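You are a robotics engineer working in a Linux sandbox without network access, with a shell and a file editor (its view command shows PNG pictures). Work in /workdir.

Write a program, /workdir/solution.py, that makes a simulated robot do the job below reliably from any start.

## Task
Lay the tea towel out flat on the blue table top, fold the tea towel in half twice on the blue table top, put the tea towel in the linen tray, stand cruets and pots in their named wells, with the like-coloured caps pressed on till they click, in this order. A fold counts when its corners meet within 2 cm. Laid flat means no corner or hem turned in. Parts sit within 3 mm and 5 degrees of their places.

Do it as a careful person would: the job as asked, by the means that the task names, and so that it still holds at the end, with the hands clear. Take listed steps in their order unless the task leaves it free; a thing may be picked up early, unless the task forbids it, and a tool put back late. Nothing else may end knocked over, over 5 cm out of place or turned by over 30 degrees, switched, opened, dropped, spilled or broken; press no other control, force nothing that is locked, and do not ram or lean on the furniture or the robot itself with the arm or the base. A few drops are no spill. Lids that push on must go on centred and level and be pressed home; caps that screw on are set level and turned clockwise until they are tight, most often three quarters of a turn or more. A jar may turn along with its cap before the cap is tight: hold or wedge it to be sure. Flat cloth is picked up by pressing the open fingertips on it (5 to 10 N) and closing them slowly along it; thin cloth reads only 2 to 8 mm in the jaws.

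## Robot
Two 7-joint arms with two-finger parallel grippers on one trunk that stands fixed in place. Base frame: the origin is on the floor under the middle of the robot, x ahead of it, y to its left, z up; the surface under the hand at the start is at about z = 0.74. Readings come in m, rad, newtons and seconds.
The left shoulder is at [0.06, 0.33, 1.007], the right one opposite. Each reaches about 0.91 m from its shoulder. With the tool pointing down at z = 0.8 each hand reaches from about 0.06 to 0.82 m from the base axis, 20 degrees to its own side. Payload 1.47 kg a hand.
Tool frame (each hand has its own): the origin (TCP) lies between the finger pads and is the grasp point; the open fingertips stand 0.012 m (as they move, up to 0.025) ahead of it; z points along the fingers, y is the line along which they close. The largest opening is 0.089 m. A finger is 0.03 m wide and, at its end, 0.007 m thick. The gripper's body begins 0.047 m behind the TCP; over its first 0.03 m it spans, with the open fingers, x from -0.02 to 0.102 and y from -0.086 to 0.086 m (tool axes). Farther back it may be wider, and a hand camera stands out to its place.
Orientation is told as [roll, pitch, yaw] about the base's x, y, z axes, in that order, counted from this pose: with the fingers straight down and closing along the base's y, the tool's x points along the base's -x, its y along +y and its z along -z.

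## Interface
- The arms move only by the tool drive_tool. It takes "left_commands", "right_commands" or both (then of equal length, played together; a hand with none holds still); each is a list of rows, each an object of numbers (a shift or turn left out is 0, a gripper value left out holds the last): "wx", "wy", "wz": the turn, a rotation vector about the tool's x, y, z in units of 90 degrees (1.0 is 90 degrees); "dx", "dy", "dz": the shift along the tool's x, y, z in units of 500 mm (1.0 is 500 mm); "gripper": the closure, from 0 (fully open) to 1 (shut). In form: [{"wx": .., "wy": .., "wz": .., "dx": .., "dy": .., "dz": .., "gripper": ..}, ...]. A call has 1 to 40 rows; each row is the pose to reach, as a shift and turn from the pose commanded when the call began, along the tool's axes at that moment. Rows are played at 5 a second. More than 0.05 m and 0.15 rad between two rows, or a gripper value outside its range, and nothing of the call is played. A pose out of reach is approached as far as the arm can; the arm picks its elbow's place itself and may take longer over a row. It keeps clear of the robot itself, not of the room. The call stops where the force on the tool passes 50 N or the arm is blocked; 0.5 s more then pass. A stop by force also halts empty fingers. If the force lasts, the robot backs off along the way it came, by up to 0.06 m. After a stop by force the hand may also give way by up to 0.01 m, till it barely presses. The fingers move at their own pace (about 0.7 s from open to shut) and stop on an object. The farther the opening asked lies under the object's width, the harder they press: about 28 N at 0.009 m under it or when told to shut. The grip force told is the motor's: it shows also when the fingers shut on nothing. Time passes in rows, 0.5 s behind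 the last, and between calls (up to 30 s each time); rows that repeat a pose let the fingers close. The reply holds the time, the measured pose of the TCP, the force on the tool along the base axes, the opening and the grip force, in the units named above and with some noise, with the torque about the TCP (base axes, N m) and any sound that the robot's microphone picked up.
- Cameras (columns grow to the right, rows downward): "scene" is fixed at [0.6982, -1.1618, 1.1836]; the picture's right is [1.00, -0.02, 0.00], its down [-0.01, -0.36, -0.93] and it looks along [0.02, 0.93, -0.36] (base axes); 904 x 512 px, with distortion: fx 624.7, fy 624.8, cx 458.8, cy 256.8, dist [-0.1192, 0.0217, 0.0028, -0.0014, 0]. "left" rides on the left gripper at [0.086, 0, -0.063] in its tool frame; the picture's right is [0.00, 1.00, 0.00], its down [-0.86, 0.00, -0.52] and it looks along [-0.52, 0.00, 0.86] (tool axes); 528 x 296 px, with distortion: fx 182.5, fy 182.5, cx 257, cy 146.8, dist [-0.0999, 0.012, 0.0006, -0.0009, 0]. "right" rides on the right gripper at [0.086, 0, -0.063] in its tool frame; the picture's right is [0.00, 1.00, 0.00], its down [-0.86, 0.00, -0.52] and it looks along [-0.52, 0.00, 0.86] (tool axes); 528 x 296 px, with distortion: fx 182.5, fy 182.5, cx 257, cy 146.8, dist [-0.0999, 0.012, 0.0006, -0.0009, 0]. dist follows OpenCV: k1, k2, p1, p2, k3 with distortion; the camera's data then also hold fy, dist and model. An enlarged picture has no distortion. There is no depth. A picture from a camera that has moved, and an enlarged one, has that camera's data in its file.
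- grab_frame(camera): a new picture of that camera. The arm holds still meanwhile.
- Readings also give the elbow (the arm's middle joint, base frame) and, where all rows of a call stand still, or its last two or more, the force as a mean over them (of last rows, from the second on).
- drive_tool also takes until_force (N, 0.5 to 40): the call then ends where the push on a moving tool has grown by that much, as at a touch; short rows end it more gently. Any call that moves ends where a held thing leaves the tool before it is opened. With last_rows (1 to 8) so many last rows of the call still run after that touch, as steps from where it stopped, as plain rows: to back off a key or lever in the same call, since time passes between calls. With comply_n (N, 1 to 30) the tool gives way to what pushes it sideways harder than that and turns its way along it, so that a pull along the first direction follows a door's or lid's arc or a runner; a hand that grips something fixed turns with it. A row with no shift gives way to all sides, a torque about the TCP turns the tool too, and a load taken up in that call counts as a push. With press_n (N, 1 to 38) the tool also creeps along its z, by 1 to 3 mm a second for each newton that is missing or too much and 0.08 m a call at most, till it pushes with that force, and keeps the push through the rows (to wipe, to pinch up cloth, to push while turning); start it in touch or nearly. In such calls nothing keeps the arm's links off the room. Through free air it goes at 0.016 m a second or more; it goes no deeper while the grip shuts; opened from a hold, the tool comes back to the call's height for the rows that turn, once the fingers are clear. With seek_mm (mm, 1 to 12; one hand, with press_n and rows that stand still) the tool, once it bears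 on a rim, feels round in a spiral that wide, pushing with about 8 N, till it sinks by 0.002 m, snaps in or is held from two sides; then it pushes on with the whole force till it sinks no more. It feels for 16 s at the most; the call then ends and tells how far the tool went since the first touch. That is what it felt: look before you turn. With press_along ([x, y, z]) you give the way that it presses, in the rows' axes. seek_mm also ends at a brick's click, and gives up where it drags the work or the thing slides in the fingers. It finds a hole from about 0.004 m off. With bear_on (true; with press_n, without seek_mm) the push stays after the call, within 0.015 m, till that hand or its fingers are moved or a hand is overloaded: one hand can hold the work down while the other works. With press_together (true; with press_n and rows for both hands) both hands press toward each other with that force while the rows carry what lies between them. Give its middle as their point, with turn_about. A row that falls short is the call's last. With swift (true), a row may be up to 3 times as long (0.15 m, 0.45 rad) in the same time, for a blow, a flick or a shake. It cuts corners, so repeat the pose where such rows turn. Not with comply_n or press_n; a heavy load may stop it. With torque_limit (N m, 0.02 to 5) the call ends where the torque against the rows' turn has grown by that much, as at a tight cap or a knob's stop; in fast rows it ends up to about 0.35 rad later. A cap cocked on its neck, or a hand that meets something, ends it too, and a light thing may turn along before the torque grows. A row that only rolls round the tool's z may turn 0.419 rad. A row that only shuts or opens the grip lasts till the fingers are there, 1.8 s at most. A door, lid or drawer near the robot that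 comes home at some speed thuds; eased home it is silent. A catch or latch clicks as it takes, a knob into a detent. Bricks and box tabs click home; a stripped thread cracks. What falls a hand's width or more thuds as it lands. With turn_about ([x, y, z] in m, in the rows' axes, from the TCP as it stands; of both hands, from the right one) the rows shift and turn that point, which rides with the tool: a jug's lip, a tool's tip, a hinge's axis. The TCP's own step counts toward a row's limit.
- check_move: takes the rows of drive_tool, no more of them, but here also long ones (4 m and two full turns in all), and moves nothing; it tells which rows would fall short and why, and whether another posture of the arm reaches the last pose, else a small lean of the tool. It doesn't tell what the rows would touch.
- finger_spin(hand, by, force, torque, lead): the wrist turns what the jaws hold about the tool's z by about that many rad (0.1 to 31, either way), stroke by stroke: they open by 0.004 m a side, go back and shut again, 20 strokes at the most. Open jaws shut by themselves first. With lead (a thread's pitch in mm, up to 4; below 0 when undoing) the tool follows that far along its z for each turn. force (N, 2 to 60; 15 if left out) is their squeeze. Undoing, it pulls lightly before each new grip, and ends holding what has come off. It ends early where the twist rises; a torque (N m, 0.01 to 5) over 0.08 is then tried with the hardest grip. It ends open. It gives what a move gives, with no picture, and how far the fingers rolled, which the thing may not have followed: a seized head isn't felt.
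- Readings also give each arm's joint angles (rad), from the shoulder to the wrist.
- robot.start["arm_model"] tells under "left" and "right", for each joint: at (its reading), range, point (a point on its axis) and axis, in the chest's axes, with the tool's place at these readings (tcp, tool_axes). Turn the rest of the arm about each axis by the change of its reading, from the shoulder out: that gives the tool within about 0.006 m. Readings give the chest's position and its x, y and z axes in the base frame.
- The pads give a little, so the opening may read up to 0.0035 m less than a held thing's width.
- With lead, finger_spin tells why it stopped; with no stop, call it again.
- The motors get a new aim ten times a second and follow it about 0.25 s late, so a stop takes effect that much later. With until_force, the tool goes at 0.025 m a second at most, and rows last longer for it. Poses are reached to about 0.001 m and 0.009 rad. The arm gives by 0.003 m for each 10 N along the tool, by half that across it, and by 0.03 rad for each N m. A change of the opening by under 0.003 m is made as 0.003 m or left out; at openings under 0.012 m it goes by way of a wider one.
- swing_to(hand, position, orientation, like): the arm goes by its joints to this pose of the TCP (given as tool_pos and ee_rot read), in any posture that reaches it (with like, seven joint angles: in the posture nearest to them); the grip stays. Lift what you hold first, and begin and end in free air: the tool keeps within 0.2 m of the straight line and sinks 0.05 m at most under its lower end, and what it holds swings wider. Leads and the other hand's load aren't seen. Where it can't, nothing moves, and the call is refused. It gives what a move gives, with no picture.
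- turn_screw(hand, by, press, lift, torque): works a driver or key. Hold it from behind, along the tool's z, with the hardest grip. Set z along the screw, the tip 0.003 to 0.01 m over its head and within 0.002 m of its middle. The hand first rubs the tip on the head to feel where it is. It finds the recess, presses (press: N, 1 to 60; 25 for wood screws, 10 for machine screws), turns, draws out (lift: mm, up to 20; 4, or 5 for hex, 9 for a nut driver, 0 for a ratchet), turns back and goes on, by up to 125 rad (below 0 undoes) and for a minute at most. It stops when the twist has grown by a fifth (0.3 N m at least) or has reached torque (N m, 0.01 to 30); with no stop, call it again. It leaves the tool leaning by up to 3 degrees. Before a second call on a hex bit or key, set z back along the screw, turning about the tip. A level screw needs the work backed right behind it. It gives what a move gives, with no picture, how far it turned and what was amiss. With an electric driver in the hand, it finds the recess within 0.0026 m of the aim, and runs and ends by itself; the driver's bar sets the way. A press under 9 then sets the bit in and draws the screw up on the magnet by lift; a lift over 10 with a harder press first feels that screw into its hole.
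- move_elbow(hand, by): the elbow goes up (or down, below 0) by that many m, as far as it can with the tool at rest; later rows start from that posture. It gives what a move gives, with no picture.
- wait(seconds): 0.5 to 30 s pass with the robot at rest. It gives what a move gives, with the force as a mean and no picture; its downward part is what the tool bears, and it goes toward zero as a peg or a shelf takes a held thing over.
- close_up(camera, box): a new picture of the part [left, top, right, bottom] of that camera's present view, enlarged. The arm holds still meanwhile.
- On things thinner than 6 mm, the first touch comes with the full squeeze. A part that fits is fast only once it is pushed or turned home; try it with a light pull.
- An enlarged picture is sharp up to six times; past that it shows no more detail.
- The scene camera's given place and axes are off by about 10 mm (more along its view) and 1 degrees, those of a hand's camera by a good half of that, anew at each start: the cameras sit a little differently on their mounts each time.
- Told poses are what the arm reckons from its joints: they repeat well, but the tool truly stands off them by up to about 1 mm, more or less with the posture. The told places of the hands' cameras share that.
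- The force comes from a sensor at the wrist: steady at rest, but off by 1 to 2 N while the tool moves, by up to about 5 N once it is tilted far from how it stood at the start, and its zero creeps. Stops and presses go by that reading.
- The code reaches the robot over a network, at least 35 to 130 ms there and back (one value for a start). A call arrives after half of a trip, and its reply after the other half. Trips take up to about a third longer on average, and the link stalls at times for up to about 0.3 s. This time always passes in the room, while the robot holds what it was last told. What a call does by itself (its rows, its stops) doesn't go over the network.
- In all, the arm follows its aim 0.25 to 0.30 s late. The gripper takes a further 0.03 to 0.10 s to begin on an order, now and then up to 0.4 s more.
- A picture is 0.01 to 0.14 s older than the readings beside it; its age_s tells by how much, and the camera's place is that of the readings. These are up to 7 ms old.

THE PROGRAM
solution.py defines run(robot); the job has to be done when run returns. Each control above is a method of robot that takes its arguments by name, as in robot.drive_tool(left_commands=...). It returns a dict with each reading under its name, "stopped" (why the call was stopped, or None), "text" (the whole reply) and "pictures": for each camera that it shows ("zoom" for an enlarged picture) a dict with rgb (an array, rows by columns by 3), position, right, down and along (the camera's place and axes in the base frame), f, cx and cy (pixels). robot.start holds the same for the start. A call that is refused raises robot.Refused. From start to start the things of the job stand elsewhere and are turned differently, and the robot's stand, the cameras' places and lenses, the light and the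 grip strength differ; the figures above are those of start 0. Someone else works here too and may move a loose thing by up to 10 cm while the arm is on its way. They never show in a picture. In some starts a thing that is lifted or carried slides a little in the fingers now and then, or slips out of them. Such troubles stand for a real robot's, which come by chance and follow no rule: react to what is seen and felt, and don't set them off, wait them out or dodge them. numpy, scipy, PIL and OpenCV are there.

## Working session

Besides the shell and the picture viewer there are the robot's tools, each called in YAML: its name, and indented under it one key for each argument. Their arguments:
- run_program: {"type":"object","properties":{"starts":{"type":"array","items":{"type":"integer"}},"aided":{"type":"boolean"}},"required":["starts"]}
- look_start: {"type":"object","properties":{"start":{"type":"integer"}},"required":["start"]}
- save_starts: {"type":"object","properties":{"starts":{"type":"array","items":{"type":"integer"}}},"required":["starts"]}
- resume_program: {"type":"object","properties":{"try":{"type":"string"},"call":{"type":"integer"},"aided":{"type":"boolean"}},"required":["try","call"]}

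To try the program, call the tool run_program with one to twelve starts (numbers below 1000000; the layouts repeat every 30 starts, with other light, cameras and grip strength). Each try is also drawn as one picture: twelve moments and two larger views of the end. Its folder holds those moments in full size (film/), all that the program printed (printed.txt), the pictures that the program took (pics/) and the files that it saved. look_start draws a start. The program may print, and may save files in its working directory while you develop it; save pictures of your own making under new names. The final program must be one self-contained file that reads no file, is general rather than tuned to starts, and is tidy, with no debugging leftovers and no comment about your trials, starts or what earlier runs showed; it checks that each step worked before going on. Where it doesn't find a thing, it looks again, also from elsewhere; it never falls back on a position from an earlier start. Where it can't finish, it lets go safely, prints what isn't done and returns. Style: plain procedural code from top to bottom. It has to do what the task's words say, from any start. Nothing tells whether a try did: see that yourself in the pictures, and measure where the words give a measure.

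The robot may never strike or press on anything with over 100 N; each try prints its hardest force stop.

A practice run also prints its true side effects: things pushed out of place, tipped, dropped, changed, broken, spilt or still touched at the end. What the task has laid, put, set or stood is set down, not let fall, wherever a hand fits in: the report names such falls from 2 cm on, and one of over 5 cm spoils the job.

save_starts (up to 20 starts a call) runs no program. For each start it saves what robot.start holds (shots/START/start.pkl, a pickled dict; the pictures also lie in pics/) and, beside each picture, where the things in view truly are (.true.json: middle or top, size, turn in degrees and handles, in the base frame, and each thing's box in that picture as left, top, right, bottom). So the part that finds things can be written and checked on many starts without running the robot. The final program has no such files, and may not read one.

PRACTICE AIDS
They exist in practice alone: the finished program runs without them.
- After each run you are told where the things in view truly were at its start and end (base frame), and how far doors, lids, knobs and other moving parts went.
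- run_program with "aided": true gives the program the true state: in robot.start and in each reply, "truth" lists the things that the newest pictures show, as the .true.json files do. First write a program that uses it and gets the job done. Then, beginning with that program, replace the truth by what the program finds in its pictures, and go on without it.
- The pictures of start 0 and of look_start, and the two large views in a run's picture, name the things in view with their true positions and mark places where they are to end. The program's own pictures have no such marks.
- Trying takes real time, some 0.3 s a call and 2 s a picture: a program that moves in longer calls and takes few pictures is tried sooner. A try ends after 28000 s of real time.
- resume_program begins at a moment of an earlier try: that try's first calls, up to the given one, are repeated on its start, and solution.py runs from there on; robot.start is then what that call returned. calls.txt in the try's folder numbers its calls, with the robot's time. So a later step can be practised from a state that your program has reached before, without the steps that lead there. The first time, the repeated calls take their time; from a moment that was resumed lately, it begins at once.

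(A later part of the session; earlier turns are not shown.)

```bash
cd /workdir && cat src/40_cloth.py
```

```text
# ---------------------------------------------------------------- the towel: seeing it

TOWEL_LENGTH, TOWEL_WIDTH = 0.477, 0.317
CLOTH_CELL = 0.0015


def bay(along, across, height=0.0):
    """A point of the place kept for the towel, counted from the middle of its near hem."""
    return spot(state["bay"], along, across, height)


def in_bay(points):
    return local(points, state["bay"])


def towel_outline(picture, centre, radius):
    """The outline of the red and cream cloth on the table, as points in their order round it."""
    colours, seen, grid = flatten(picture, tints(picture), centre, radius, CLOTH_CELL, 0.002)
    red, blue, light = np.moveaxis(colours, -1, 0)
    cloth = seen & (red - blue > 0.25) & (red > 0.1) & (blue < -0.1) & (blue > -0.36 - 0.1 * np.maximum(red - 0.5, 0))
    cloth &= (light > -0.75) | (red > 0.3)
    cloth &= on_table(grid, 0.002)
    checks = cloth & (red > 0.65)
    labels, count = ndimage.label(tidy(cloth, 2))
    shares = ndimage.sum(checks, labels, range(1, count + 1))
    if count == 0 or shares.max() < 100:
        raise Trouble("the towel is not in view")
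    mask = (labels == 1 + np.argmax(shares)).astype(np.uint8)
    contour = max(cv2.findContours(mask, cv2.RETR_EXTERNAL, cv2.CHAIN_APPROX_NONE)[0], key=len)[:, 0]
    show(picture, centre, radius, contour)  #dev
    return grid[contour[:, 1], contour[:, 0]]


def see_towel(hand, centre, radius, height, azimuth=None):
    fly({hand: view_pose(hand, centre, height, azimuth)})
    return towel_outline(enlargement(hand, ring(centre, radius)), centre, radius + 0.1)


def corner_toward(outline, azimuth):
    """The outline's farthest point in a direction, the way it points, and whether it is a clean, square corner."""
    index = int(np.argmax(outline @ heading(azimuth)))
    tip, arms, bulges = outline[index], [], []
    for way in (1, -1):
        walk = np.roll(outline, -index, axis=0)[::way] - tip
        walk = walk[:np.argmax(np.linalg.norm(walk, axis=1) > 0.055) + 1]
        arms.append(unit(walk[-1]))
        bulges.append(np.abs(walk @ [-arms[-1][1], arms[-1][0]]).max())
    print("CORNER", tip, round(bearing(-arms[0] - arms[1])), round(math.degrees(math.acos(arms[0] @ arms[1]))), np.round(np.array(bulges) * 1000, 1))  #dev
    return tip, bearing(-arms[0] - arms[1]), abs(arms[0] @ arms[1]) < 0.26 and max(bulges) < 0.0045


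def quad_of(outline):
    """Near left, near right, far right and far left corner of the straight sides that best fit an outline."""
    yaw = state["bay"][1] + wrap(cv2.minAreaRect(outline.astype(np.float32))[2] - state["bay"][1], 90)
    rough = [outline[np.argmax(outline @ heading(yaw + angle))] for angle in (135, -135, -45, 45)]
    lines = []
    for a, b in zip(rough, np.roll(rough, -1, axis=0)):
        along, off = local(outline, (a, bearing(b - a))).T
        side = outline[(np.abs(along / (distance(a, b) + 1e-6) - 0.5) < 0.45) & (np.abs(off) < 0.04)]
        if len(side) < 20:
            raise Trouble("the towel does not lie square")
        lines.append(cv2.fitLine(side.astype(np.float32), cv2.DIST_L1, 0, 1e-4, 1e-3).ravel())
    return np.array([one[2:] + one[:2] * np.linalg.lstsq(np.stack([one[:2], -two[:2]], axis=1), two[2:] - one[2:], rcond=None)[0][0]
                     for one, two in zip(np.roll(lines, 1, axis=0), lines)])


def place_of(quad):
    """The middle and heading of a quadrilateral, and its size along and across that heading."""
    along, across = quad[2] + quad[3] - quad[0] - quad[1], quad[0] + quad[3] - quad[1] - quad[2]
    return (quad.mean(axis=0), bearing(along + [across[1], -across[0]])), np.linalg.norm([along, across], axis=1) / 2


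def misfit(outline, size):
    """How far, at the worst, an outline is from the rectangle of this size that lies where it does."""
    place = place_of(quad_of(outline))[0]
    corners = rectangle(place[0], size, place[1])
    gaps = np.linalg.norm(outline[:, None] - corners, axis=-1).min(axis=0)
    print("FIT", np.round(place_of(quad_of(outline))[1] * 1000), np.round(gaps * 1000), np.round(np.percentile(clear_of(outline, place, size), [0, 100]) * 1000))  #dev
    return max(gaps.max(), np.abs(clear_of(outline, place, size)).max())


def look_down_on(centre, radius):
    """The towel's outline from overhead, with the right hand out of the picture."""
    for hand in HANDS:
        rest(hand)
    fly({"left": view_pose("left", centre, 1.4 * radius, 80)}, gap=FULL_GAP)
    picture = enlargement("left", ring(centre, radius))
    DEV.setdefault("shots", []).append(dict(picture, truth=DEV["truth"], tag="top", blue=state["blue"], bay=state["bay"], table=state["table"], mount=state["mount"], n=DEV["n"]))  #dev
    print("LOOK", np.round(in_bay(np.array(towel()["own_corners"])) * 1000).astype(int).tolist(), towel()["lies_open"])  #dev
    return towel_outline(picture, centre, radius + 0.1)


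# ---------------------------------------------------------------- the towel: handling it

def holds_cloth(hand):
    return gap_of(hand) > 0.0009


def check_holds(*hands):
    for hand in hands:
        if not holds_cloth(hand):
            raise Trouble(f"the {hand} hand has lost the towel")


def squeeze(hands, gap, lift=0.0):
    """Ask for an opening, in rows that stir the hand a little so that they do not wait for the fingers."""
    play({hand: [(raised(pose_of(hand), lift + 0.0001 * (1 + i % 2)), gap if i or not lift else None) for i in range(4)]
          for hand in hands})


def touch_pose(hand, point, azimuth, height=0.0):
    """The pose with both fingertips equally high over a point of the table."""
    pose = tip_pose(hand, above(point, height), azimuth, level=True)
    return raised(pose, 0.015 * abs(pose[1][2, 0]))


def pinch(grasps, gap, force, pace=0.006):
    """Gather the cloth between the fingertips, each hand at its (point, azimuth); gives the hands that missed."""
    if not all(on_table(point, 0.01) for point, _ in grasps.values()):
        raise Trouble("the towel is not on the table")
    fly({hand: touch_pose(hand, *grasp, 0.05) for hand, grasp in grasps.items()}, gap=gap)
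    travel({hand: [touch_pose(hand, *grasp, 0.003)] for hand, grasp in grasps.items()}, step=0.025)
    gaps = [gap] * 3 + list(np.linspace(gap, 0.002, round(gap / pace) + 1)[1:]) + [0.002] * 2
    poses = {hand: pose_of(hand) for hand in grasps}
    play({hand: [((position + 0.0001 * (1 + i % 2) * axes[:, 0], axes), now) for i, now in enumerate(gaps)]
          for hand, (position, axes) in poses.items()},
         press_n=force, press_along=unit(-sum(axes[2] * [1, 0, 1] for _, axes in poses.values())).tolist())
    squeeze(list(grasps), 0.0, 0.003)
    return [hand for hand in grasps if not holds_cloth(hand)]


def let_go(hands, height=SAFE_HEIGHT):
    set_gap(hands, 0.05)
    rise(hands, height)


def open_ahead(hands, drift, gap):
    """Let go while drifting on, so that the finger on the cloth's side does not push it back."""
    play({hand: [((pose_of(hand)[0] + share * np.append(drift, 0), pose_of(hand)[1]), gap) for share in (0.01, 0.3, 0.6, 0.8, 1)]
          for hand in hands})
    rise(hands, 0.2)


def pinch_corners(corners, gap=0.042):
    """Take hold of corners, given as (tip, way it points), with the jaws closing along that way."""
    grasps = {}
    for hand, (tip, way, _) in corners.items():
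        azimuth, point = wrap(way - DEV["turn"] * SIDE[hand]), tip - (0.003 + gap / 2) * heading(way)
        if DEV["turn"] == 45:  #dev
            point = tip - 0.018 * heading(azimuth) - (0.005 + gap / 2) * heading(azimuth + 90 * SIDE[hand])  #dev
        grasps[hand] = point, azimuth if abs(azimuth) < 135 else wrap(azimuth + 180)
    missed = pinch(grasps, gap, 5)
    if missed:
        let_go(missed)
    return missed


def take_corner(hand, centre, azimuth, clean=False):
    """Find the corner that lies farthest in a direction and take hold of it; false if it is not clean and has to be."""
    for attempt in range(4):
        corner = corner_toward(see_towel(hand, centre, 0.22, 0.34), azimuth)
        if clean and not corner[2]:
            return False
        if not pinch_corners({hand: corner}, DEV["gap"] * clean + 0.05 * (not clean) + 0.008 * attempt):
            return True
        centre = corner[0]
    raise Trouble("the towel's corner could not be pinched")


def pull_taut(longest):
    """Move the hands apart till the cloth between them pulls; gives its length."""
    line = unit(tip_of("left") - tip_of("right"))
    span = np.linalg.norm(tip_of("left") - tip_of("right"))
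    if span < longest:
        travel({hand: [(pose_of(hand)[0] + SIDE[hand] * line * (longest - span) / 2, pose_of(hand)[1])] for hand in HANDS},
               until_force=2.0)
    check_holds(*HANDS)
    span = np.linalg.norm(tip_of("left") - tip_of("right"))
    print("span", span)  #dev
    return span


def trail(span, stations, azimuths=None, place=None, **options):
    """Lead both hands, `span` apart across the bay, through stations (along, height)."""
    carry({hand: [(spot(place or state["bay"], along, SIDE[hand] * span / 2, height), azimuths[hand] if azimuths else azimuth_of(hand))
                  for along, height in stations] for hand in HANDS}, **options)
    check_holds(*HANDS)


def along_bay(ahead):
    """How far along the bay its middle line is this far ahead of the robot."""
    return (ahead - state["bay"][0][0]) / heading(state["bay"][1])[0]


def hook(hand):
    """Where the hand holds the towel up for the other one."""
    return np.array([0.52, 0.09 * SIDE[hand], 1.52])


def pointing(toward, tilt):
    """Tool axes with the fingers raised toward an azimuth and the camera underneath."""
    return lean(tilt, toward) @ attitude(toward + 180)


def side_view(hand, point, offset):
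    """The pose from which the camera looks level at a point, from `offset` degrees off the arm's own direction."""
    toward = -90 * SIDE[hand]
    axes = pointing(toward + offset / 2, 90 - CAMERA_PITCH)
    return point - 0.28 * np.append(heading(toward + offset), 0) - axes @ CAMERA_IN_TOOL, axes


def hanging_cloth(picture):
    """Where a level view shows the towel's stripes against the walls, and where their dark red crossings."""
    colours = log_colours(picture["rgb"])
    colours -= np.median(colours[90:190, 140:380].reshape(-1, 3), axis=0)
    red, blue = colours[..., 0], colours[..., 1]
    reddish = (red > 0.07) & (blue > -0.07 - 0.1 * red) & (blue < 0.2)
    stripes = tidy(reddish & (red + 0.7 * blue > 0.13), 1)
    labels, count = ndimage.label(cv2.dilate(stripes.astype(np.uint8), disc(5)))
    stripes &= ndimage.maximum(np.indices(labels.shape)[0], labels, range(count + 1))[labels] > 140
    stripes = ndimage.binary_dilation(stripes, iterations=14, mask=reddish & (red + 0.7 * blue > 0.08))
    return cv2.dilate(cv2.morphologyEx(stripes.astype(np.uint8), cv2.MORPH_CLOSE, disc(12)), disc(2)), stripes & (red > 0.55)


def lowest_point(pictures, plumb):
    """The lowest point near a plumb line that is cloth in all the pictures.

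    A pale corner hardly shows against the wall, so it is taken to reach a little lower than its stripes."""
    steps = np.arange(-0.15, 0.151, 0.004)
    points = np.stack(np.meshgrid(plumb[0] + steps, plumb[1] + steps, np.arange(0.9, 1.36, 0.004)), axis=-1).reshape(-1, 3)
    masks = [hanging_cloth(picture) for picture in pictures]
    for picture, (cloth, _) in zip(pictures, masks):
        pixels = np.round(project(picture, points)).astype(int)
        seen = np.all((pixels >= 0) & (pixels < cloth.shape[::-1]), axis=1)
        points = points[seen][cloth[pixels[seen, 1], pixels[seen, 0]] > 0]
    if len(points) < 50:
        raise Trouble("the hanging towel is not in view")
    low = np.sort(points[:, 2])[3]
    tip = np.append(np.median(points[points[:, 2] < low + 0.015, :2], axis=0), low)
    for picture, (_, crossings) in zip(pictures, masks):
        if np.any(np.linalg.norm(np.argwhere(crossings)[:, ::-1] - project(picture, tip), axis=1) < 6):
            return tip
    return tip - [0, 0, 0.016]


def find_lowest_corner(holder):
    """Look at the hanging towel from the side, lower it to a handy height and look again."""
    hand, plumb = OTHER[holder], hook(holder)

    def look(point, offsets):
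        pictures = []
        for offset in offsets:
            travel({hand: [side_view(hand, point, offset)]})
            pictures.append(snapshot(hand))
        DEV.setdefault("shots", []).extend(dict(p, truth=DEV["truth"], plumb=plumb) for p in pictures)  #dev
        return lowest_point(pictures, plumb)

    corner = look(np.append(plumb[:2], 1.14), (-25, 25))
    if corner[2] > 1.05:
        carry({holder: [(plumb - [0, 0, corner[2] - 1.02], azimuth_of(holder))]})
    corner = look(np.array([np.clip(corner[0], 0.47, 0.54), np.clip(corner[1], plumb[1] - 0.03, plumb[1] + 0.03), 1.035]), (28, 0, -28))
    true = min(next(t for t in DEV["truth"] if t["name"] == "tea towel")["own_corners"], key=lambda c: c[2])  #dev
    print("LOW", corner - true, "true", np.array(true) - plumb)  #dev
    return corner


def take_lowest_corner(holder):
    """Hang the towel from one hand and take its lowest corner with the other; gives the length between them."""
    taker = OTHER[holder]
    spin = {hand: 90 * SIDE[hand] for hand in HANDS}
    carry({holder: [(above(tip_of(holder), max(0.2, tip_of(holder)[2] - TABLE_Z)), azimuth_of(holder)), (hook(holder), spin[holder])],
           taker: [(np.array([0.45, 0.28 * SIDE[taker], 1.15]), spin[taker])]})
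    check_holds(holder)
    corner = find_lowest_corner(holder)
    axes = pointing(-spin[taker], 85)
    grasp = corner + [0, 0, 0.016]
    travel({taker: [(grasp - 0.11 * axes[:, 2], axes), (grasp, axes)]}, gap=FULL_GAP)
    squeeze([taker], 0.0042)
    set_gap([taker], 0)
    check_holds(*HANDS)
    length = np.linalg.norm(tip_of("left") - tip_of("right"))
    travel({hand: [tip_pose(hand, bay(0.15, SIDE[hand] * (length - 0.01) / 2, 0.45), spin[hand])] for hand in HANDS})
    return pull_taut(0.62)


def hand_over(holder, span):
    """Leave the towel hanging from one of the two hands that hold it."""
    loose = OTHER[holder]
    carry({holder: [(hook(holder), 90 * SIDE[holder])],
           loose: [(hook(holder) + [0, 0.45 * span * SIDE[loose], -0.7 * span], 90 * SIDE[loose])]})
    set_gap([loose], FULL_GAP)


def take_opposite_corners(holder):
    """Pass the towel from hand to hand by its lowest corner till a diagonal lies between them; gives its length."""
    for _ in range(5):
        span = take_lowest_corner(holder)
        if span > 0.51:
            return span
        holder = OTHER[holder]
        hand_over(holder, span)
    raise Trouble("the towel's opposite corners were not found")


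def take_free_corners(span):
    """Lay the two corners that hang from a held diagonal on the table, and take these in turn; gives the hands that hold."""
    trail(span - 0.025, [(0.0, 0.33), (0.2, 0.17), (0.3, 0.11)], step=0.035)
    trail(0.3, [(0.35, 0.04)])
    let_go(HANDS, 0.2)
    outline = see_towel("right", bay(0.15, 0), 0.26, 0.38, 0)
    corners = {hand: corner_toward(outline, state["bay"][1] + 150 * SIDE[hand]) for hand in HANDS}
    corners = {hand: corner for hand, corner in corners.items() if corner[2] and abs(wrap(corner[1] - 170 * SIDE[hand])) < 45}
    if len(corners) == 2 and corners["left"][0][1] - corners["right"][0][1] < 0.17:
        del corners["left" if state["bay"][0][1] > 0 else "right"]
    missed = pinch_corners(corners, DEV["gap"]) if corners else []
    return [hand for hand in corners if hand not in missed]


def take_short_side(holders):
    """From a diagonal with a cleanly held end, lay the free corners down and take that end's neighbour with the other hand."""
    yaw = state["bay"][1]
    keeper = max(holders, key=lambda hand: -SIDE[hand] * state["bay"][0][1])
    changer, side = OTHER[keeper], SIDE[keeper]
    azimuths = {hand: yaw + (90 - DEV["turn"] if hand in holders else 90) * SIDE[hand] for hand in HANDS}
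    if len(holders) == 2:
        trail(0.46, [(0.15, 0.45)], azimuths)
        span = pull_taut(0.6)
    else:
        span = take_lowest_corner(keeper)
    if span < 0.47:
        raise Trouble("the hands do not hold opposite corners")
    trail(span - 0.025, [(along_bay(0.67), 0.33), (along_bay(0.47), 0.17), (along_bay(0.37), 0.11)], azimuths, step=0.035)
    carry({changer: [(bay(0.04, -0.16 * side, 0.04), azimuths[changer])]})
    let_go([changer], 0.2)
    if not take_corner(changer, bay(along_bay(0.56), 0.08 * side), yaw + 30 * side, clean=True):
        raise Trouble("the towel's next corner does not lie free")


def lay_out():
    """Hang the towel by its short side before the table and draw it over the edge into the bay."""
    azimuths = {hand: state["bay"][1] + (45 - DEV["turn"]) * 0.85 * SIDE[hand] for hand in HANDS}
    trail(0.21, [(0.1, 0.52)], azimuths)
    span = pull_taut(0.32) - 0.006
    edge = along_bay(state["table"][0][0])
    trail(span, [(edge - 0.06, 0.52), (edge - 0.06, 0.36)], azimuths)
    peek(bay(edge, 0))  #dev
    trail(span, [(0.15, 0.2), (0.36, 0.06), (0.43, 0.018)], azimuths, step=0.03)
    open_ahead(HANDS, 0.025 * heading(state["bay"][1]), 0.05)


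def put_down():
    """Lay whatever the hands hold of the towel in the bay, and clear them away."""
    holders = [hand for hand in HANDS if holds_cloth(hand) and gap_of(hand) < 0.02]
    for hand in HANDS:
        if hand not in holders:
            set_gap([hand], FULL_GAP)
            rest(hand)
    if holders:
        apart = 0.11 * (len(holders) - 1)
        carry({hand: [(bay(along, apart * SIDE[hand], height), azimuth_of(hand))
                      for along, height in ((0.08, max(0.3, tip_of(hand)[2] - TABLE_Z)), (0.12, 0.3), (0.36, 0.04))] for hand in holders})
        let_go(holders)
    for hand in holders:
        rest(hand)


def spread_towel(hand, outline):
    """Take the towel as it lies and lay it out in the bay."""
    take_corner(hand, outline.mean(axis=0), 120 * SIDE[hand])
    holders = take_free_corners(take_opposite_corners(hand))
    if not holders:
        raise Trouble("no corner of the towel lies free")
    take_short_side(holders)
    lay_out()
```

```bash
cd /workdir && cat src/45_fold.py src/80_dev.py src/90_exp.py
```

```text
# ---------------------------------------------------------------- the towel: folding it and putting it away

def fold(place, size, force):
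    """Pinch the towel on the line across this place, lift it so that its halves hang together, and lay it down again."""
    half, span, yaw = size[0] / 2, size[1] - 0.07, state["bay"][1]
    grasps = {hand: (spot(place, 0, SIDE[hand] * span / 2), place[1] + 90 * SIDE[hand]) for hand in HANDS}
    if pinch(grasps, 0.08, force, pace=0.005):
        raise Trouble("the towel's middle could not be pinched")
    print("GRIP", [gap_of(hand) for hand in HANDS])  #dev
    span = distance(tip_of("left"), tip_of("right")) - 0.003
    trail(span, [(-half / 4, half + 0.01)], place=place, step=0.03)
    edge, azimuths = along_bay(state["table"][0][0]), {hand: yaw + 90 * SIDE[hand] for hand in HANDS}
    trail(span, [(edge - 0.05, half + 0.01), (edge - 0.05, half - 0.07)], azimuths, step=0.04)
    peek(bay(edge, 0), 130)  #dev
    trail(span, [(half - 0.1, 0.05), (half - 0.03, 0.012)], azimuths, step=0.025)
    open_ahead(HANDS, 0.05 * heading(yaw), 0.06)


def turn_left(place):
    """Turn the folded towel a quarter turn on the table, under two fingertips."""
    goal = (bay(max(along_bay(0.5), along_bay(state["table"][0][0]) + 0.18), 0)[:2], state["bay"][1] + 90)

    def poses(share, height):
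        now = [start + share * (end - start) for start, end in zip(place, goal)]
        return {hand: touch_pose(hand, spot(now, 0.075 * SIDE[hand], 0.11 * SIDE[hand]), now[1] - 45, height) for hand in HANDS}

    fly(poses(0, 0.04), gap=0.0)
    travel({hand: [pose] for hand, pose in poses(0, 0.007).items()}, step=0.02)
    shares = [0.001, 0.002, 0.003, 0.004] + list(np.linspace(0.02, 1, 26))
    play({hand: [(poses(share, 0.007)[hand], None) for share in shares] for hand in HANDS}, press_n=3)
    rise(HANDS, SAFE_HEIGHT)
    return goal[0]


def put_in_tray(place, size, gap=0.07):
    """Lift the packet by its closed left side and trail it along the tray."""
    tray, free = state["tray"], size[1] - gap
    rest("left")
    if pinch({"left": (spot(place, 0, size[1] / 2 - gap / 2 - 0.008), place[1])}, gap, 12, pace=0.005):
        raise Trouble("the folded towel could not be pinched")
    print("GRIP", gap_of("left"))  #dev
    carry({"left": [(spot(place, 0, 0.03, 0.12), place[1]), (spot(place, 0, 0.03, free + 0.1), place[1]),
                    (spot(tray, -0.08, 0, free + 0.1), tray[1] - 90), (spot(tray, -0.11, 0, free + 0.03), tray[1] - 90)]}, step=0.03)
    check_holds("left")
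    peek(tray[0], 130)  #dev
    carry({"left": [(spot(tray, along, 0, height), tray[1] - 90) for along, height in ((-0.04, free / 2 + 0.04), (0.05, 0.025))]}, step=0.02)
    open_ahead(["left"], 0.025 * heading(tray[1]), 0.05)
import time, builtins, pickle
DEV = {"t0": time.time(), "n": 0, "log": None, "k": 0}
np.set_printoptions(precision=3, suppress=True, linewidth=200)
def print(*a):
    if DEV["log"] is None: DEV["log"] = open("log.txt", "w")
    builtins.print(*a, file=DEV["log"], flush=True)
IDS = {(0.54, 0.03, 1.03): 0, (0.44, 0.16, 1.02): 1, (0.46, 0.05, 0.99): 2, (0.38, 0.07, 1.06): 3, (0.46, 0.02, 1.06): 4, (0.45, 0.09, 0.99): 5, (0.46, 0.2, 0.99): 6, (0.45, 0.11, 0.99): 7, (0.36, 0.14, 1.09): 8, (0.5, 0.08, 0.98): 9, (0.51, 0.1, 1.03): 10, (0.38, 0.07, 1.09): 11, (0.39, 0.03, 1.08): 12, (0.44, 0.14, 1.06): 13, (0.44, 0.15, 1.02): 14, (0.46, -0.0, 1.01): 15, (0.39, 0.05, 1.06): 16, (0.39, 0.06, 1.07): 17, (0.46, 0.07, 1.03): 18, (0.39, 0.05, 1.08): 19, (0.49, 0.1, 1.01): 20, (0.44, 0.14, 0.99): 21, (0.58, 0.22, 0.99): 22, (0.44, 0.16, 1.03): 23, (0.39, 0.03, 1.05): 24, (0.39, 0.05, 1.09): 25, (0.49, 0.1, 1.04): 26, (0.46, 0.04, 0.99): 27, (0.45, 0.09, 1.03): 28, (0.46, 0.02, 1.05): 29}
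class Spy:
    def __init__(self, robot):
        self.robot = robot; self.start = robot.start; self.Refused = robot.Refused
        DEV["all"] = {t["name"] + "_top" * ("top" in t): t for t in robot.start.get("truth", [])}; DEV["truth"] = list(DEV["all"].values())
        if "left_tool_pos" in robot.start:
            DEV["id"] = min(IDS.items(), key=lambda kv: np.linalg.norm(np.array(kv[0]) - robot.start["left_tool_pos"]))[1]
    def __getattr__(self, name):
        def go(**kw):
            import inspect
            who = [f.function for f in inspect.stack()[1:7] if f.function not in ("call", "play", "travel", "carry", "go", "run", "<module>")][:2]
            r = getattr(self.robot, name)(**kw); DEV["n"] += 1
            o = "%d %s" % (DEV["n"], "<".join(who))
            if "left_tool_pos" in r:
                o += " t%.0f/%.0f" % (r["t"], time.time() - DEV["t0"])
                for h in HANDS:
                    if h + "_commands" in kw or kw.get("hand") == h:
                        o += " %s%s F%s g%.1f/%.0f" % (h[0].upper(), np.round(np.array(r[h + "_tool_pos"]) * 1000).astype(int).tolist(), np.round(r[h + "_force"]).astype(int).tolist(), r[h + "_finger_gap"] * 1000, r[h + "_grip_force"])
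                        if DEV.get("joints") or (h == "left" and r["left_elbow"][1] > 0.36): o += " E%s J%s" % (np.round(np.array(r[h + "_elbow"]) * 1000).astype(int).tolist(), np.round(np.degrees(r[h + "_joint angles"])).astype(int).tolist())
                if r["stopped"]: o += " STOP " + r["stopped"][:90]
                for l in r["text"].split("\n"):
                    if "out of reach" in l or "heard" in l: o += " !!" + l[:170]
                for t in r.get("truth") or []:
                    if t["name"] == "tea towel" and "bay" in state and DEV.get("cloth"):
                        c = np.array(t["own_corners"]); c = np.c_[in_bay(c), c[:, 2] - TABLE_Z]
                        o += " C%s o%.2f" % (np.round(c * 1000).astype(int).tolist(), t["lies_open"])
                print(o.replace(", ", ","))
            if r.get("truth"):
                DEV["all"].update({t["name"] + "_top" * ("top" in t): t for t in r["truth"]}); DEV["truth"] = list(DEV["all"].values())
            return r
        return go
def peek(at=None, w=200):
    if "scene" not in state["robot"].start["pictures"]: return state["robot"].grab_frame(camera="scene")
    pic = dict(state["robot"].start["pictures"]["scene"], hand="scene"); state["mount"]["scene"] = np.zeros(6)
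    u = project(pic, above(bay(0.2, 0) if at is None else at, 0))
    x, y = int(np.clip(u[0] - w, 0, 903 - 2 * w)), int(np.clip(u[1] - w * 0.9, 0, 511 - w * 1.13))
    state["robot"].close_up(camera="scene", box=[x, y, x + 2 * w, int(y + w * 1.13)])
def show(picture, centre, radius, contour):
    im = flatten(picture, picture["rgb"], centre, radius, CLOTH_CELL, 0.002)[0][..., ::-1].copy()
    im[contour[:, 1], contour[:, 0]] = (0, 255, 0)
    for t in DEV.get("truth", []):
        if t["name"] == "tea towel":
            for i, c in enumerate(t["own_corners"]):
                p = (int((centre[1] + radius - c[1]) / CLOTH_CELL), int((centre[0] + radius - c[0]) / CLOTH_CELL))
                cv2.circle(im, p, 3, (0, 255, 255), 1); cv2.putText(im, str(i), p, 0, 0.5, (0, 255, 255))
    cv2.imwrite("o%03d.png" % DEV["n"], im)
def miss(name, place):
    t = DEV["all"].get(name.replace(" cap", " cruet cap"))
    return None if t is None else np.round((place[:2] - np.array(t["centre"][:2])) * 1000, 1)
def report(tag):
    print("TRUTH", tag, " ".join("%s%s/%s" % (n[:3], np.round(np.array(t["centre"]) * 1000).astype(int).tolist(), t.get("tilt")) for n, t in DEV["all"].items() if "cruet" in n or "pot" in n).replace(", ", ","))
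def towel():
    return next(t for t in DEV["truth"] if t["name"] == "tea towel")
def mismatch():
    c = np.array(towel()["own_corners"])[:, :2]
    print("MATCH", [np.round((in_bay(c[i]) - in_bay(c[j])) * 1000).astype(int).tolist() for i, j in ((0, 3), (1, 2))], "max", round(1000 * max(distance(a, b) for a in c for b in c)))
def run(robot):
    state.update(robot=Spy(robot), reading=robot.start, mount={hand: np.zeros(6) for hand in HANDS}, things={}, heap=[], wells=None)
    DEV["turn"], DEV["gap"] = ((90, 0.04), (90, 0.048), (45, 0.04))[DEV["id"] % 3]
    try:
        rest("right"); rest("left")
        survey()
        plan_bay()
        print("BAY", state["bay"], state["table"][0], state["tray"])
        print("STATE", repr({k: state[k] for k in ("mount", "bay", "table", "tray", "stand", "blue", "things")}).replace("\n", ""))
        rest("left")
        state["heap"] = see_towel("right", bay(0.2, 0), 0.3, 0.45)[::4]
        try:
            make_room()
        except Trouble as trouble:
            print("ROOM", trouble)
        DEV["cloth"] = 1
        outline, state["heap"] = state["heap"], []
        for attempt in range(2):
            print("STAGE flatten", DEV["turn"], DEV["gap"])
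            try:
                spread_towel(HANDS[1 - attempt % 2], outline)
            except Trouble as trouble:
                print("TROUBLE", trouble)
                peek()
                put_down()
            outline = look_down_on(bay(0.24, 0), 0.33)
            try:
                if misfit(outline, (TOWEL_LENGTH, TOWEL_WIDTH)) < 0.05: break
            except Trouble as trouble:
                print("TROUBLE", trouble)
            if time.time() - DEV["t0"] > 1300: raise Trouble("late")
        else:
            raise Trouble("not flat")
        print("STAGE fold1")
        quad = quad_of(outline); place, size = place_of(quad)
        fold((spot(place, (TOWEL_LENGTH - size[0]) / 2, 0)[:2], place[1]), (TOWEL_LENGTH, TOWEL_WIDTH), 8)
        outline = look_down_on(bay(0.14, 0), 0.26); mismatch(); misfit(outline, (TOWEL_LENGTH / 2, TOWEL_WIDTH))
        print("STAGE turn")
        outline = look_down_on(turn_left(place_of(quad_of(outline))[0]), 0.26); mismatch(); misfit(outline, (TOWEL_WIDTH, TOWEL_LENGTH / 2))
        print("STAGE fold2")
        place, size = place_of(quad_of(outline))
        fold((spot(place, -0.003, 0)[:2], place[1]), size, 10)
        outline = look_down_on(bay(0.1, 0), 0.22); mismatch(); misfit(outline, (TOWEL_WIDTH / 2, TOWEL_LENGTH / 2))
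        print("STAGE tray")
        put_in_tray(*place_of(quad_of(outline)))
        fly({"left": view_pose("left", state["tray"][0] - [0, 0.08], 0.4, 0)})
        DEV["shots"].append(dict(enlargement("left", ring(state["tray"][0], 0.22)), tag="tray", truth=DEV["truth"])); mismatch()
    except (Trouble, robot.Refused) as trouble:
        print("TROUBLE", trouble)
        peek()
    pickle.dump(DEV.get("shots"), open("shots.pkl", "wb"))
```

```bash
cd /workdir && cat src/20_see.py src/30_find.py src/35_survey.py
```

```text
# ---------------------------------------------------------------- seeing

def camera_of(picture, mount=None):
    """The place and axes of a picture's camera, corrected by how it sits on its mount."""
    mount = state["mount"][picture["hand"]] if mount is None else mount
    axes = np.stack([picture["right"], picture["down"], picture["along"]], axis=1)
    return picture["position"] + axes @ mount[:3], axes @ Rotation.from_rotvec(mount[3:]).as_matrix()


def project(picture, points):
    origin, axes = camera_of(picture)
    local = (points - origin) @ axes
    depth = np.maximum(local[..., 2], 1e-3)
    x, y = local[..., 0] / depth, local[..., 1] / depth
    if "dist" in picture:
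        k1, k2, p1, p2 = picture["dist"][:4]
        r2 = np.minimum(x * x + y * y, 5.0)
        radial = 1 + k1 * r2 + k2 * r2 * r2
        x, y = (x * radial + 2 * p1 * x * y + p2 * (r2 + 2 * x * x),
                y * radial + p1 * (r2 + 2 * y * y) + 2 * p2 * x * y)
    return np.stack([picture["f"] * x + picture["cx"], picture.get("fy", picture["f"]) * y + picture["cy"]], axis=-1)


def snapshot(hand):
    return dict(state["robot"].grab_frame(camera=hand)["pictures"][hand], hand=hand, gap=gap_of(hand))


def enlargement(hand, points):
    """A picture of just the part of the hand camera's view that holds these points."""
    position, axes = pose_of(hand)
    pitch = math.radians(CAMERA_PITCH)
    lens = dict(state["lens"][hand], hand=hand, position=position + axes @ CAMERA_IN_TOOL, right=axes[:, 1],
                down=axes @ [-math.cos(pitch), 0, -math.sin(pitch)], along=axes @ [-math.sin(pitch), 0, math.cos(pitch)])
    pixels = project(lens, np.asarray(points))
    size = np.array(lens["rgb"].shape[1::-1])
    low = np.clip(pixels.min(axis=0), 0, size - 40)
    high = np.clip(pixels.max(axis=0), low + 40, size)
    box = [int(value) for value in (*low, *high)]
    return dict(state["robot"].close_up(camera=hand, box=box)["pictures"]["zoom"], hand=hand, gap=gap_of(hand))


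def ring(centre, radius, height=0.0):
    return np.array([above(centre[:2] + radius * heading(angle), height) for angle in range(0, 360, 20)])


def view_pose(hand, point, height, azimuth=None):
    """A pose from which the camera sees the point from this height, from as nearly overhead as the arm can."""
    radial = outward(hand, point)
    azimuth = radial if azimuth is None else azimuth
    for back in sorted(np.arange(-0.2, 0.45, 0.01), key=abs):
        axes = lean(math.degrees(math.atan2(back, height)), radial) @ attitude(azimuth, CAMERA_PITCH - 13)
        pose = (above(np.asarray(point)[:2] - back * heading(radial), height) - axes @ CAMERA_IN_TOOL, axes)
        if not too_far(hand, pose) and not too_near(hand, pose):
            return pose
    raise Trouble("no view of that place is in reach")


def log_colours(rgb):
    """Redness, blueness and lightness, on scales on which the light's colour is a mere offset."""
    logs = np.log(cv2.GaussianBlur(rgb.astype(np.float32), (0, 0), 0.8) + 4)
    return np.stack([logs[..., 0] - logs[..., 1], logs[..., 2] - logs[..., 1], logs.mean(axis=2)], axis=-1)


def table_colour(picture):
    """The colour of the blue top, which is the bluest large thing in a wide view."""
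    colours = log_colours(picture["rgb"]).reshape(-1, 3)
    colours = colours[colours[:, 2] > np.median(colours[:, 2]) - 0.3]
    blueness = colours[:, 1] - colours[:, 0]
    return np.median(colours[blueness > np.percentile(blueness, 90) - 0.12], axis=0)


def tints(picture):
    return log_colours(picture["rgb"]) - state["blue"][picture["hand"]]


def sample(picture, image, points):
    """An image's values at points in space, and which of them are in view and not behind the fingers."""
    pixels = project(picture, points).astype(np.float32)
    seen = np.all((pixels >= 1) & (pixels <= np.array(image.shape[1::-1]) - 2), axis=-1)
    sideways, down = np.moveaxis((pixels - [picture["cx"], picture["cy"]]) / picture["f"], -1, 0)
    seen &= (down < 0.21) | ((down < 0.65) & (np.abs(sideways) < 4 * picture["gap"] - 0.02))
    flat = np.resize(pixels, (pixels[..., 0].size // 1000 + 1, 1000, 2))
    values = cv2.remap(image, flat, None, cv2.INTER_LINEAR).reshape(-1, *image.shape[2:])
    return values[:seen.size].reshape(*seen.shape, *image.shape[2:]), seen


def flatten(picture, image, centre, radius, cell, height=0.0):
    """Resample an image on a level square grid; gives the values, where they are in view, and the grid's points."""
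    steps = np.arange(radius, -radius, -cell)
    grid = np.stack(np.meshgrid(centre[0] + steps, centre[1] + steps, [TABLE_Z + height], indexing="ij"), axis=-1)[:, :, 0]
    return (*sample(picture, image, grid), grid[..., :2])


def disc(radius):
    return cv2.getStructuringElement(cv2.MORPH_ELLIPSE, (2 * radius + 1, 2 * radius + 1))


def tidy(mask, radius):
    """The mask without specks, threads and pinholes."""
    mask = cv2.morphologyEx(mask.astype(np.uint8), cv2.MORPH_CLOSE, disc(1))
    return cv2.morphologyEx(mask, cv2.MORPH_OPEN, disc(radius)) > 0


# ---------------------------------------------------------------- finding things

CRUET = dict(radius=0.021, height=0.102, shoulder=0.07, grip=0.05, rims=((0.102, 0.0053), (0.102, 0.0075), (0.07, 0.021)))
POT = dict(radius=0.018, height=0.06, shoulder=0.05, grip=0.031, rims=((0.06, 0.012), (0.05, 0.018)))
CAP = dict(radius=0.0135, height=0.02, shoulder=0.02, grip=0.004, rims=((0.02, 0.0133),))
SHAPE = {"oil cruet": CRUET, "vinegar cruet": CRUET, "salt pot": POT, "pepper pot": POT, "green cap": CAP, "purple cap": CAP}
COLOUR = {"oil cruet": "green", "vinegar cruet": "purple", "salt pot": "cream", "pepper pot": "dark",
          "green cap": "green", "purple cap": "purple"}
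TABLE_SIZE = (0.69, 1.09)
TRAY_SIZE, TRAY_HEIGHT = (0.32, 0.24), 0.05
STAND_SIZE, STAND_HEIGHT = (0.132, 0.14), 0.024
WELL_COLUMN, WELL_ROWS, LABEL_ROWS = 0.033, (0.04, -0.03), (0.008, -0.059)


def ramp(values, low, high):
    return np.clip((values - low) / (high - low), 0, 1)


def likeness(picture, colour):
    """How well each pixel fits a named colour, from 0 to 1."""
    red, blue, light = np.moveaxis(tints(picture), -1, 0)
    hue, chroma = np.degrees(np.arctan2(blue, red)), np.hypot(red, blue)
    green = ramp(chroma, 0.15, 0.3) * ramp(np.abs(hue + 100), 36, 26)
    purple = ramp(chroma, 0.14, 0.26) * ramp(np.abs(hue - 35), 45, 32)
    if colour == "dark":
        step = int(picture["f"] / 22)
        around = cv2.resize(ndimage.percentile_filter(light[::step, ::step], 65, size=13), light.shape[::-1])
        return ramp(around - light, 0.25, 0.75) * (1 - green) * (1 - purple) * ramp(red, 0.7, 0.5)
    if colour == "cream":
        return ramp(chroma, 0.2, 0.3) * ramp(chroma, 0.68, 0.58) * ramp(np.abs(hue + 57), 22, 14) * ramp(light, -0.95, -0.7)
    if colour == "wood":
        return ramp(np.abs(hue + 50), 24, 16)
    if colour == "blue":
        return ramp(red - blue, 0.3, 0.18) * ramp(chroma, 0.28, 0.2) * ramp(light, -1.2, -0.9)
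    return green if colour == "green" else purple


def mean_seen(samples, enough=0.5):
    """The mean, for each row of sampled points, over the views that show enough of the row."""
    total = weight = 0
    for values, seen in samples:
        counts = seen.mean(axis=-1) >= enough
        total = total + counts * (values * seen).sum(axis=-1) / np.maximum(seen.sum(axis=-1), 1)
        weight = weight + counts
    return total / np.maximum(weight, 1)


def find_table(pictures):
    """The near right and the far left corner of the blue top."""
    views = [flatten(picture, likeness(picture, "blue"), (0.62, -0.3), 0.5, 0.003) for picture in pictures]
    labels = ndimage.label(tidy(mean_seen([(blue[..., None], seen[..., None]) for blue, seen, _ in views]) > 0.5, 5))[0]
    blue, grid = labels == 1 + np.argmax(np.bincount(labels.ravel())[1:]), views[0][2]
    fronts = np.where(blue, grid[..., 0], 9).min(axis=0)[blue.sum(axis=0) > 50]
    rights = np.where(blue, grid[..., 1], 9).min(axis=1)[blue.sum(axis=1) > 50]
    corner = np.array([np.percentile(fronts, 35), np.percentile(rights, 35)])
    return corner, corner + TABLE_SIZE


def on_table(points, margin):
    low, high = np.array(state["table"])
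    return np.all((points[..., :2] > low + margin) & (points[..., :2] < high - margin), axis=-1)


def local(points, place):
    """Points in the axes of a place, which is (centre, yaw)."""
    return (np.asarray(points)[..., :2] - place[0]) @ np.stack([heading(place[1]), heading(place[1] + 90)], axis=1)


def spot(place, along, across, height=0.0):
    return above(place[0] + along * heading(place[1]) + across * heading(place[1] + 90), height)


def clear_of(points, place, size):
    """How far points lie outside a rectangle."""
    beyond = np.abs(local(points, place)) - np.array(size) / 2
    return np.linalg.norm(np.maximum(beyond, 0), axis=-1) + np.minimum(beyond.max(axis=-1), 0)


def refine(score, start, reach, step):
    """The best parameters on ever finer grids round `start`, and their score."""
    best, reach, step = np.array(start, float), np.array(reach, float), np.array(step, float)
    for _ in range(3):
        trials = best + np.array(list(itertools.product(*[np.arange(-r, r + s / 2, s) for r, s in zip(reach, step)])))
        scores = score(trials)
        best, reach, step = trials[np.argmax(scores)], step, step / 3
    return best, scores.max()


def placed(points, trials):
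    """A model's points at each of many places (x, y, yaw)."""
    return np.einsum("tij,pj->tpi", about_z(trials[:, 2:]), points) + (trials * [1, 1, 0])[:, None]


def table_points(step, margin=0.0):
    low, high = state["table"]
    return np.stack(np.meshgrid(*[np.arange(a + margin, b - margin, step) for a, b in zip(low, high)]), axis=-1).reshape(-1, 2)


def tinted(pictures, images, places, height):
    """Those of the places at which, at this height, some picture shows the colour."""
    points = np.column_stack([places, np.full(len(places), TABLE_Z + height)])[None]
    return places[np.max([np.prod(sample(picture, image, points), axis=0)[0] for picture, image in zip(pictures, images)], axis=0) > 0.2]


def find_wooden(pictures, size, height, chroma, places):
    """Where among these places a wooden rectangle of this size and depth of colour lies, or None."""
    images = [likeness(picture, "wood") * ramp(np.linalg.norm(tints(picture)[..., :2], axis=-1), chroma - 0.06, chroma + 0.06)
              for picture in pictures]
    shares = np.linspace(-1, 1, 5)
    border = np.array([(a, b) for a in shares for b in shares if max(abs(a), abs(b)) == 1])
    inner, outer = [np.array([above(point, height) for margin in margins for point in border * (np.array(size) / 2 + margin)])
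                    for margins in ((-0.003, -0.01, -0.025), (0.003, 0.01, 0.025))]

    def score(trials):
        insides, outsides = [[sample(picture, image, placed(points, trials)) for picture, image in zip(pictures, images)]
                             for points in (inner, outer)]
        return mean_seen(insides, 0.7) - mean_seen(outsides)

    trials = np.array([(*place, yaw) for place in tinted(pictures, images, places, height) for yaw in range(-90, 90, 10)])
    if len(trials) == 0:
        return None
    best, fit = refine(score, trials[np.argmax(score(trials))], [0.016, 0.016, 9], [0.004, 0.004, 3])
    DEV["score"] = fit  #dev
    return (best[:2], best[2]) if fit > 0.55 else None


def find_tray(pictures):
    return find_wooden(pictures, TRAY_SIZE, TRAY_HEIGHT, 0.5, table_points(0.015, 0.11))


def find_stand(pictures):
    places = table_points(0.01, 0.05)
    return find_wooden(pictures, STAND_SIZE, STAND_HEIGHT, 0.3, places[clear_of(places, state["tray"], TRAY_SIZE) > 0.06])


def contrast(picture, image, inner, outer):
    """How sharply the image changes between pairs of points, as a mean over each row of pairs."""
    (one, seen), (two, _) = sample(picture, image, inner), sample(picture, image, outer)
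    return mean_seen([(np.sqrt(np.linalg.norm(one - two, axis=-1)), seen)], 0.2)


def fit_stand(picture, place):
    """The stand's exact place, by where its outline parts wood from table."""
    colours, camera = cv2.GaussianBlur(tints(picture)[..., :2], (0, 0), 1.0), camera_of(picture)[0]
    inner, outer = [], []
    for normal in np.array([(1, 0), (0, 1), (-1, 0), (0, -1)]):
        middle = normal * STAND_SIZE / 2
        height = 0.0 if (local(camera, place) - middle) @ normal > 0 else STAND_HEIGHT
        for share in np.linspace(-0.058, 0.058, 14):
            inner.append([*(middle + share * normal[::-1] - 0.0009 * normal), TABLE_Z + height])
            outer.append([*(middle + share * normal[::-1] + 0.0009 * normal), TABLE_Z + height])

    best, score = refine(lambda trials: contrast(picture, colours, placed(inner, trials), placed(outer, trials)),
                         [*place[0], place[1]], [0.012, 0.012, 8], [0.0015, 0.0015, 1.6])
    return (best[:2], best[2]), score


def read_labels(picture, place):
    """Turn the stand's place till its labels lie under its wells; tell the wells apart by the length of their names."""
    light = log_colours(picture["rgb"])[..., 2]

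    def lettering(turned, column, row):
        patch = [[spot(turned, column + x, row + y, STAND_HEIGHT) for x in np.arange(-0.026, 0.0261, 0.001)]
                 for y in np.arange(-0.004, 0.0041, 0.001)]
        return (sample(picture, light, np.array(patch))[0] > wood + 0.4).any(axis=0).mean()

    top, seen, grid = flatten(picture, light, place[0], 0.06, 0.002, STAND_HEIGHT)
    wood = np.percentile(top[seen & (clear_of(grid, place, STAND_SIZE) < 0)], 65)
    readings = []
    for turn in (0, 90, 180, 270):
        turned = (place[0], wrap(place[1] + turn))
        readings.append((np.array([[lettering(turned, side * WELL_COLUMN, row) for side in (-1, 1)] for row in LABEL_ROWS]), turned))
    lengths, place = max(readings, key=lambda reading: reading[0].min() + reading[0].mean())
    if lengths.min() < 0.2:
        raise Trouble("the names on the stand cannot be read")
    wells = {}
    for row, pair, names in zip(WELL_ROWS, lengths, (("oil cruet", "vinegar cruet"), ("salt pot", "pepper pot"))):
        wells.update({name: (WELL_COLUMN * (2 * side - 1), row) for name, side in zip(names, np.argsort(pair))})
    return place, wells


def behind_others(camera, points, name):
    """Which points line up, for a camera, with a taller thing whose place is known."""
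    hidden = np.zeros(points.shape[:-1], bool)
    for other, place in state["things"].items():
        shape = SHAPE[other]
        if shape["height"] > SHAPE[name]["height"]:
            for height in np.linspace(0, shape["height"], 6):
                crossing = camera + (points - camera) * (camera[2] - TABLE_Z - height) / (camera[2] - points[..., 2:])
                hidden |= np.linalg.norm(crossing[..., :2] - place, axis=-1) < shape["radius"] * (1.15 if height < 0.09 else 0.7)
    return hidden


def upright_fit(picture, image, name, places, floor):
    """For each place, how a thing standing there stands out in a likeness image, sampled over its body."""
    shape, camera = SHAPE[name], camera_of(picture)[0]
    radius, heights = shape["radius"], floor + shape["shoulder"] * np.array([0.2, 0.5, 0.8, 1.0])
    away = (places - camera[:2]) / (np.linalg.norm(places - camera[:2], axis=1, keepdims=True) + 1e-9)

    def values(offsets):
        points = np.stack([np.column_stack([places + ahead * away + aside * away[:, ::-1] * [1, -1], np.full(len(places), TABLE_Z + z)])
                           for ahead, aside, z in offsets], axis=1)
        found, seen = sample(picture, image, points)
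        return found, seen & ~behind_others(camera, points, name)

    inside, seen = values([(0, side * 0.65 * radius, z) for z in heights for side in (-1, 0, 1)]
                          + [(-0.65 * radius, 0, heights[0]), (0.65 * radius, 0, heights[-1]), (0, 0, floor + 0.9 * shape["height"])])
    wide = radius + 0.006
    outside = values([(0, side * wide, z) for z in heights[1:] for side in (-1, 1)]
                     + [(-wide, 0, floor), (wide, 0, floor + shape["height"])] * 2)[0]
    return inside - outside.mean(axis=1, keepdims=True), seen


def find_upright(pictures, name, near=(0.62, -0.2), reach=0.5):
    """Where on the open table, within reach of a point, a thing stands; None if it is not seen there."""
    images = [likeness(picture, COLOUR[name]) for picture in pictures]
    places = table_points(0.003, -0.01)
    places = places[(np.linalg.norm(places - near, axis=1) < reach) & (clear_of(places, state["tray"], TRAY_SIZE) > 0.005)
                    & (clear_of(places, state["stand"], STAND_SIZE) > 0.005)]
    places = tinted(pictures, images, places, SHAPE[name]["height"] / 3) if len(places) else places
    if len(places) == 0:
        return None
    scores = mean_seen([upright_fit(picture, image, name, places, 0.0) for picture, image in zip(pictures, images)], 0.6)
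    best = (scores > scores.max() - 0.06) & (np.linalg.norm(places - places[np.argmax(scores)], axis=1) < 0.025)
    DEV["score"] = scores.max()  #dev
    return places[best].mean(axis=0) if scores.max() > 0.55 else None


def fit_upright(picture, name, place, floor=0.0):
    """The exact place of a round thing, by its rims and its outline."""
    shape, colours = SHAPE[name], log_colours(picture["rgb"])
    facing = bearing(camera_of(picture)[0][:2] - place)
    marks = [(height, radius, angle) for height, radius in shape["rims"] for angle in range(0, 360, 10)]
    marks += [(height, shape["radius"], facing + angle) for height in np.linspace(0.4, 1, 8) * shape["shoulder"] for angle in (-85, 85)]
    marks += [(0, shape["radius"], facing + angle) for angle in range(-80, 81, 10) if floor == 0]
    inner, outer = [np.array([above((radius + offset) * heading(angle), floor + height) for height, radius, angle in marks])
                    for offset in (-0.0007, 0.0007)]

    def score(trials):
        shifts = np.column_stack([trials, np.zeros(len(trials))])[:, None]
        return contrast(picture, colours, inner + shifts, outer + shifts)

    return refine(score, place, [0.0099, 0.0099], [0.0009, 0.0009])[0]


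# ---------------------------------------------------------------- getting to know the table

def search(hand, what, find, pictures=()):
    """Look from one place after another till `find` makes the thing out in the pictures."""
    found = find(pictures) if pictures else None
    for ahead, aside, height, azimuth in ((0.6, 0.33, 0.5, 0), (0.5, 0.42, 0.36, 70), (0.5, 0.15, 0.36, -70), (0.72, 0.3, 0.36, 0)):
        if found is not None:
            return found
        fly({hand: view_pose(hand, (ahead, min(aside * SIDE[hand], 0.24)), height, azimuth)})
        found = find([snapshot(hand)])
    if found is None:
        raise Trouble(f"the {what} is not to be seen")
    return found


def close_view(hand, name, place, floor=0.0):
    shape = SHAPE[name]
    return enlargement(hand, np.vstack([ring(place, shape["radius"] + 0.025, floor + height) for height in (0, shape["height"])]))


def measure(picture, name):
    """The exact place of a thing that stands about where it was last seen, or None."""
    rough = find_upright([picture], name, state["things"][name], 0.025)
    return None if rough is None else fit_upright(picture, name, rough)


def sightings(hand, names):
    """The direction, in the camera's axes, to the top of each of these things that the hand can see."""
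    for name in names:
        picture = close_view(hand, name, state["things"][name])
        place = measure(picture, name)
        DEV.setdefault("shots", []).append(dict(picture, tag="cal " + name, truth=DEV.get("truth")))  #dev
        if place is not None:
            origin, axes = camera_of(picture)
            yield name, picture, unit((above(place, SHAPE[name]["height"]) - origin) @ axes)


def fit_mounts(seen):
    """Work out how the cameras sit on their mounts, so that all sightings agree on where the things stand."""
    names = list(state["things"])
    start = np.concatenate([np.zeros(12)] + [state["things"][name] for name in names])
    leeway = ([0.008] * 3 + [0.015] * 3) * 2 + [0.05] * 2 * len(names)

    def unpack(values):
        return dict(zip(HANDS, values[:12].reshape(2, 6))), dict(zip(names, values[12:].reshape(-1, 2)))

    def misses(values):
        mounts, places = unpack(values)
        found = [(values - start) / leeway]
        for name, picture, direction in seen:
            origin, axes = camera_of(picture, mounts[picture["hand"]])
            found.append((unit((above(places[name], SHAPE[name]["height"]) - origin) @ axes) - direction) / 0.0015)
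        return np.concatenate(found)

    values = start
    for loss in ("soft_l1", "cauchy"):
        values = least_squares(misses, values, loss=loss, x_scale=0.01).x
    print("CAL", len(seen), np.round(np.linalg.norm(misses(values)[len(start):].reshape(-1, 3), axis=1) * 1.5).astype(int).tolist(), np.round(values[:12] * 1000))  #dev
    state["mount"], state["things"] = unpack(values)


def calibrate():
    """Look at the small things from several sides with each hand, and correct the cameras by that."""
    seen = []
    for hand, count, middle in (("right", 6, (0.45, -0.33)), ("left", 3, (0.45, 0.0))):
        names = sorted(SHAPE, key=lambda name: distance(state["things"][name], middle))[:count]
        centre = np.mean([state["things"][name] for name in names[:count - 1]], axis=0)
        for azimuth, height in ((70, 0.28), (-20, 0.42), (-100, 0.28)):
            fly({hand: view_pose(hand, centre, height, azimuth)})
            seen += sightings(hand, names)
        rest(hand)
    fit_mounts(seen)


def locate_tray(pictures=()):
    centre = search("left", "linen tray", find_tray, pictures)[0]
    fly({"left": view_pose("left", (centre[0] - 0.02, min(centre[1], state["table"][1][1] - 0.27)), 0.45, 0)})
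    state["tray"] = search("left", "linen tray", find_tray, [snapshot("left")])


def survey():
    """Find the table, the tray, the stand and the small things."""
    pictures = {hand: [] for hand in HANDS}
    for ahead, height in ((0.62, 0.55), (0.56, 0.32)):
        fly({hand: view_pose(hand, (ahead, aside), height, 0) for hand, aside in (("left", 0.24), ("right", -0.33))})
        for hand in HANDS:
            pictures[hand].append(snapshot(hand))
    state["lens"] = {hand: pictures[hand][0] for hand in HANDS}
    state["blue"] = {hand: table_colour(pictures[hand][0]) for hand in HANDS}
    state["table"] = find_table(pictures["right"])
    state["tray"] = search("left", "linen tray", find_tray, pictures["left"])
    state["stand"] = search("right", "cruet stand", find_stand, pictures["right"])
    for name in SHAPE:
        state["things"][name] = search("right", name, lambda views: find_upright(views, name), pictures["right"])
    calibrate()
    state["table"] = find_table(pictures["right"])
    state["stand"] = find_stand(pictures["right"]) or state["stand"]
    locate_tray(pictures["left"])
```

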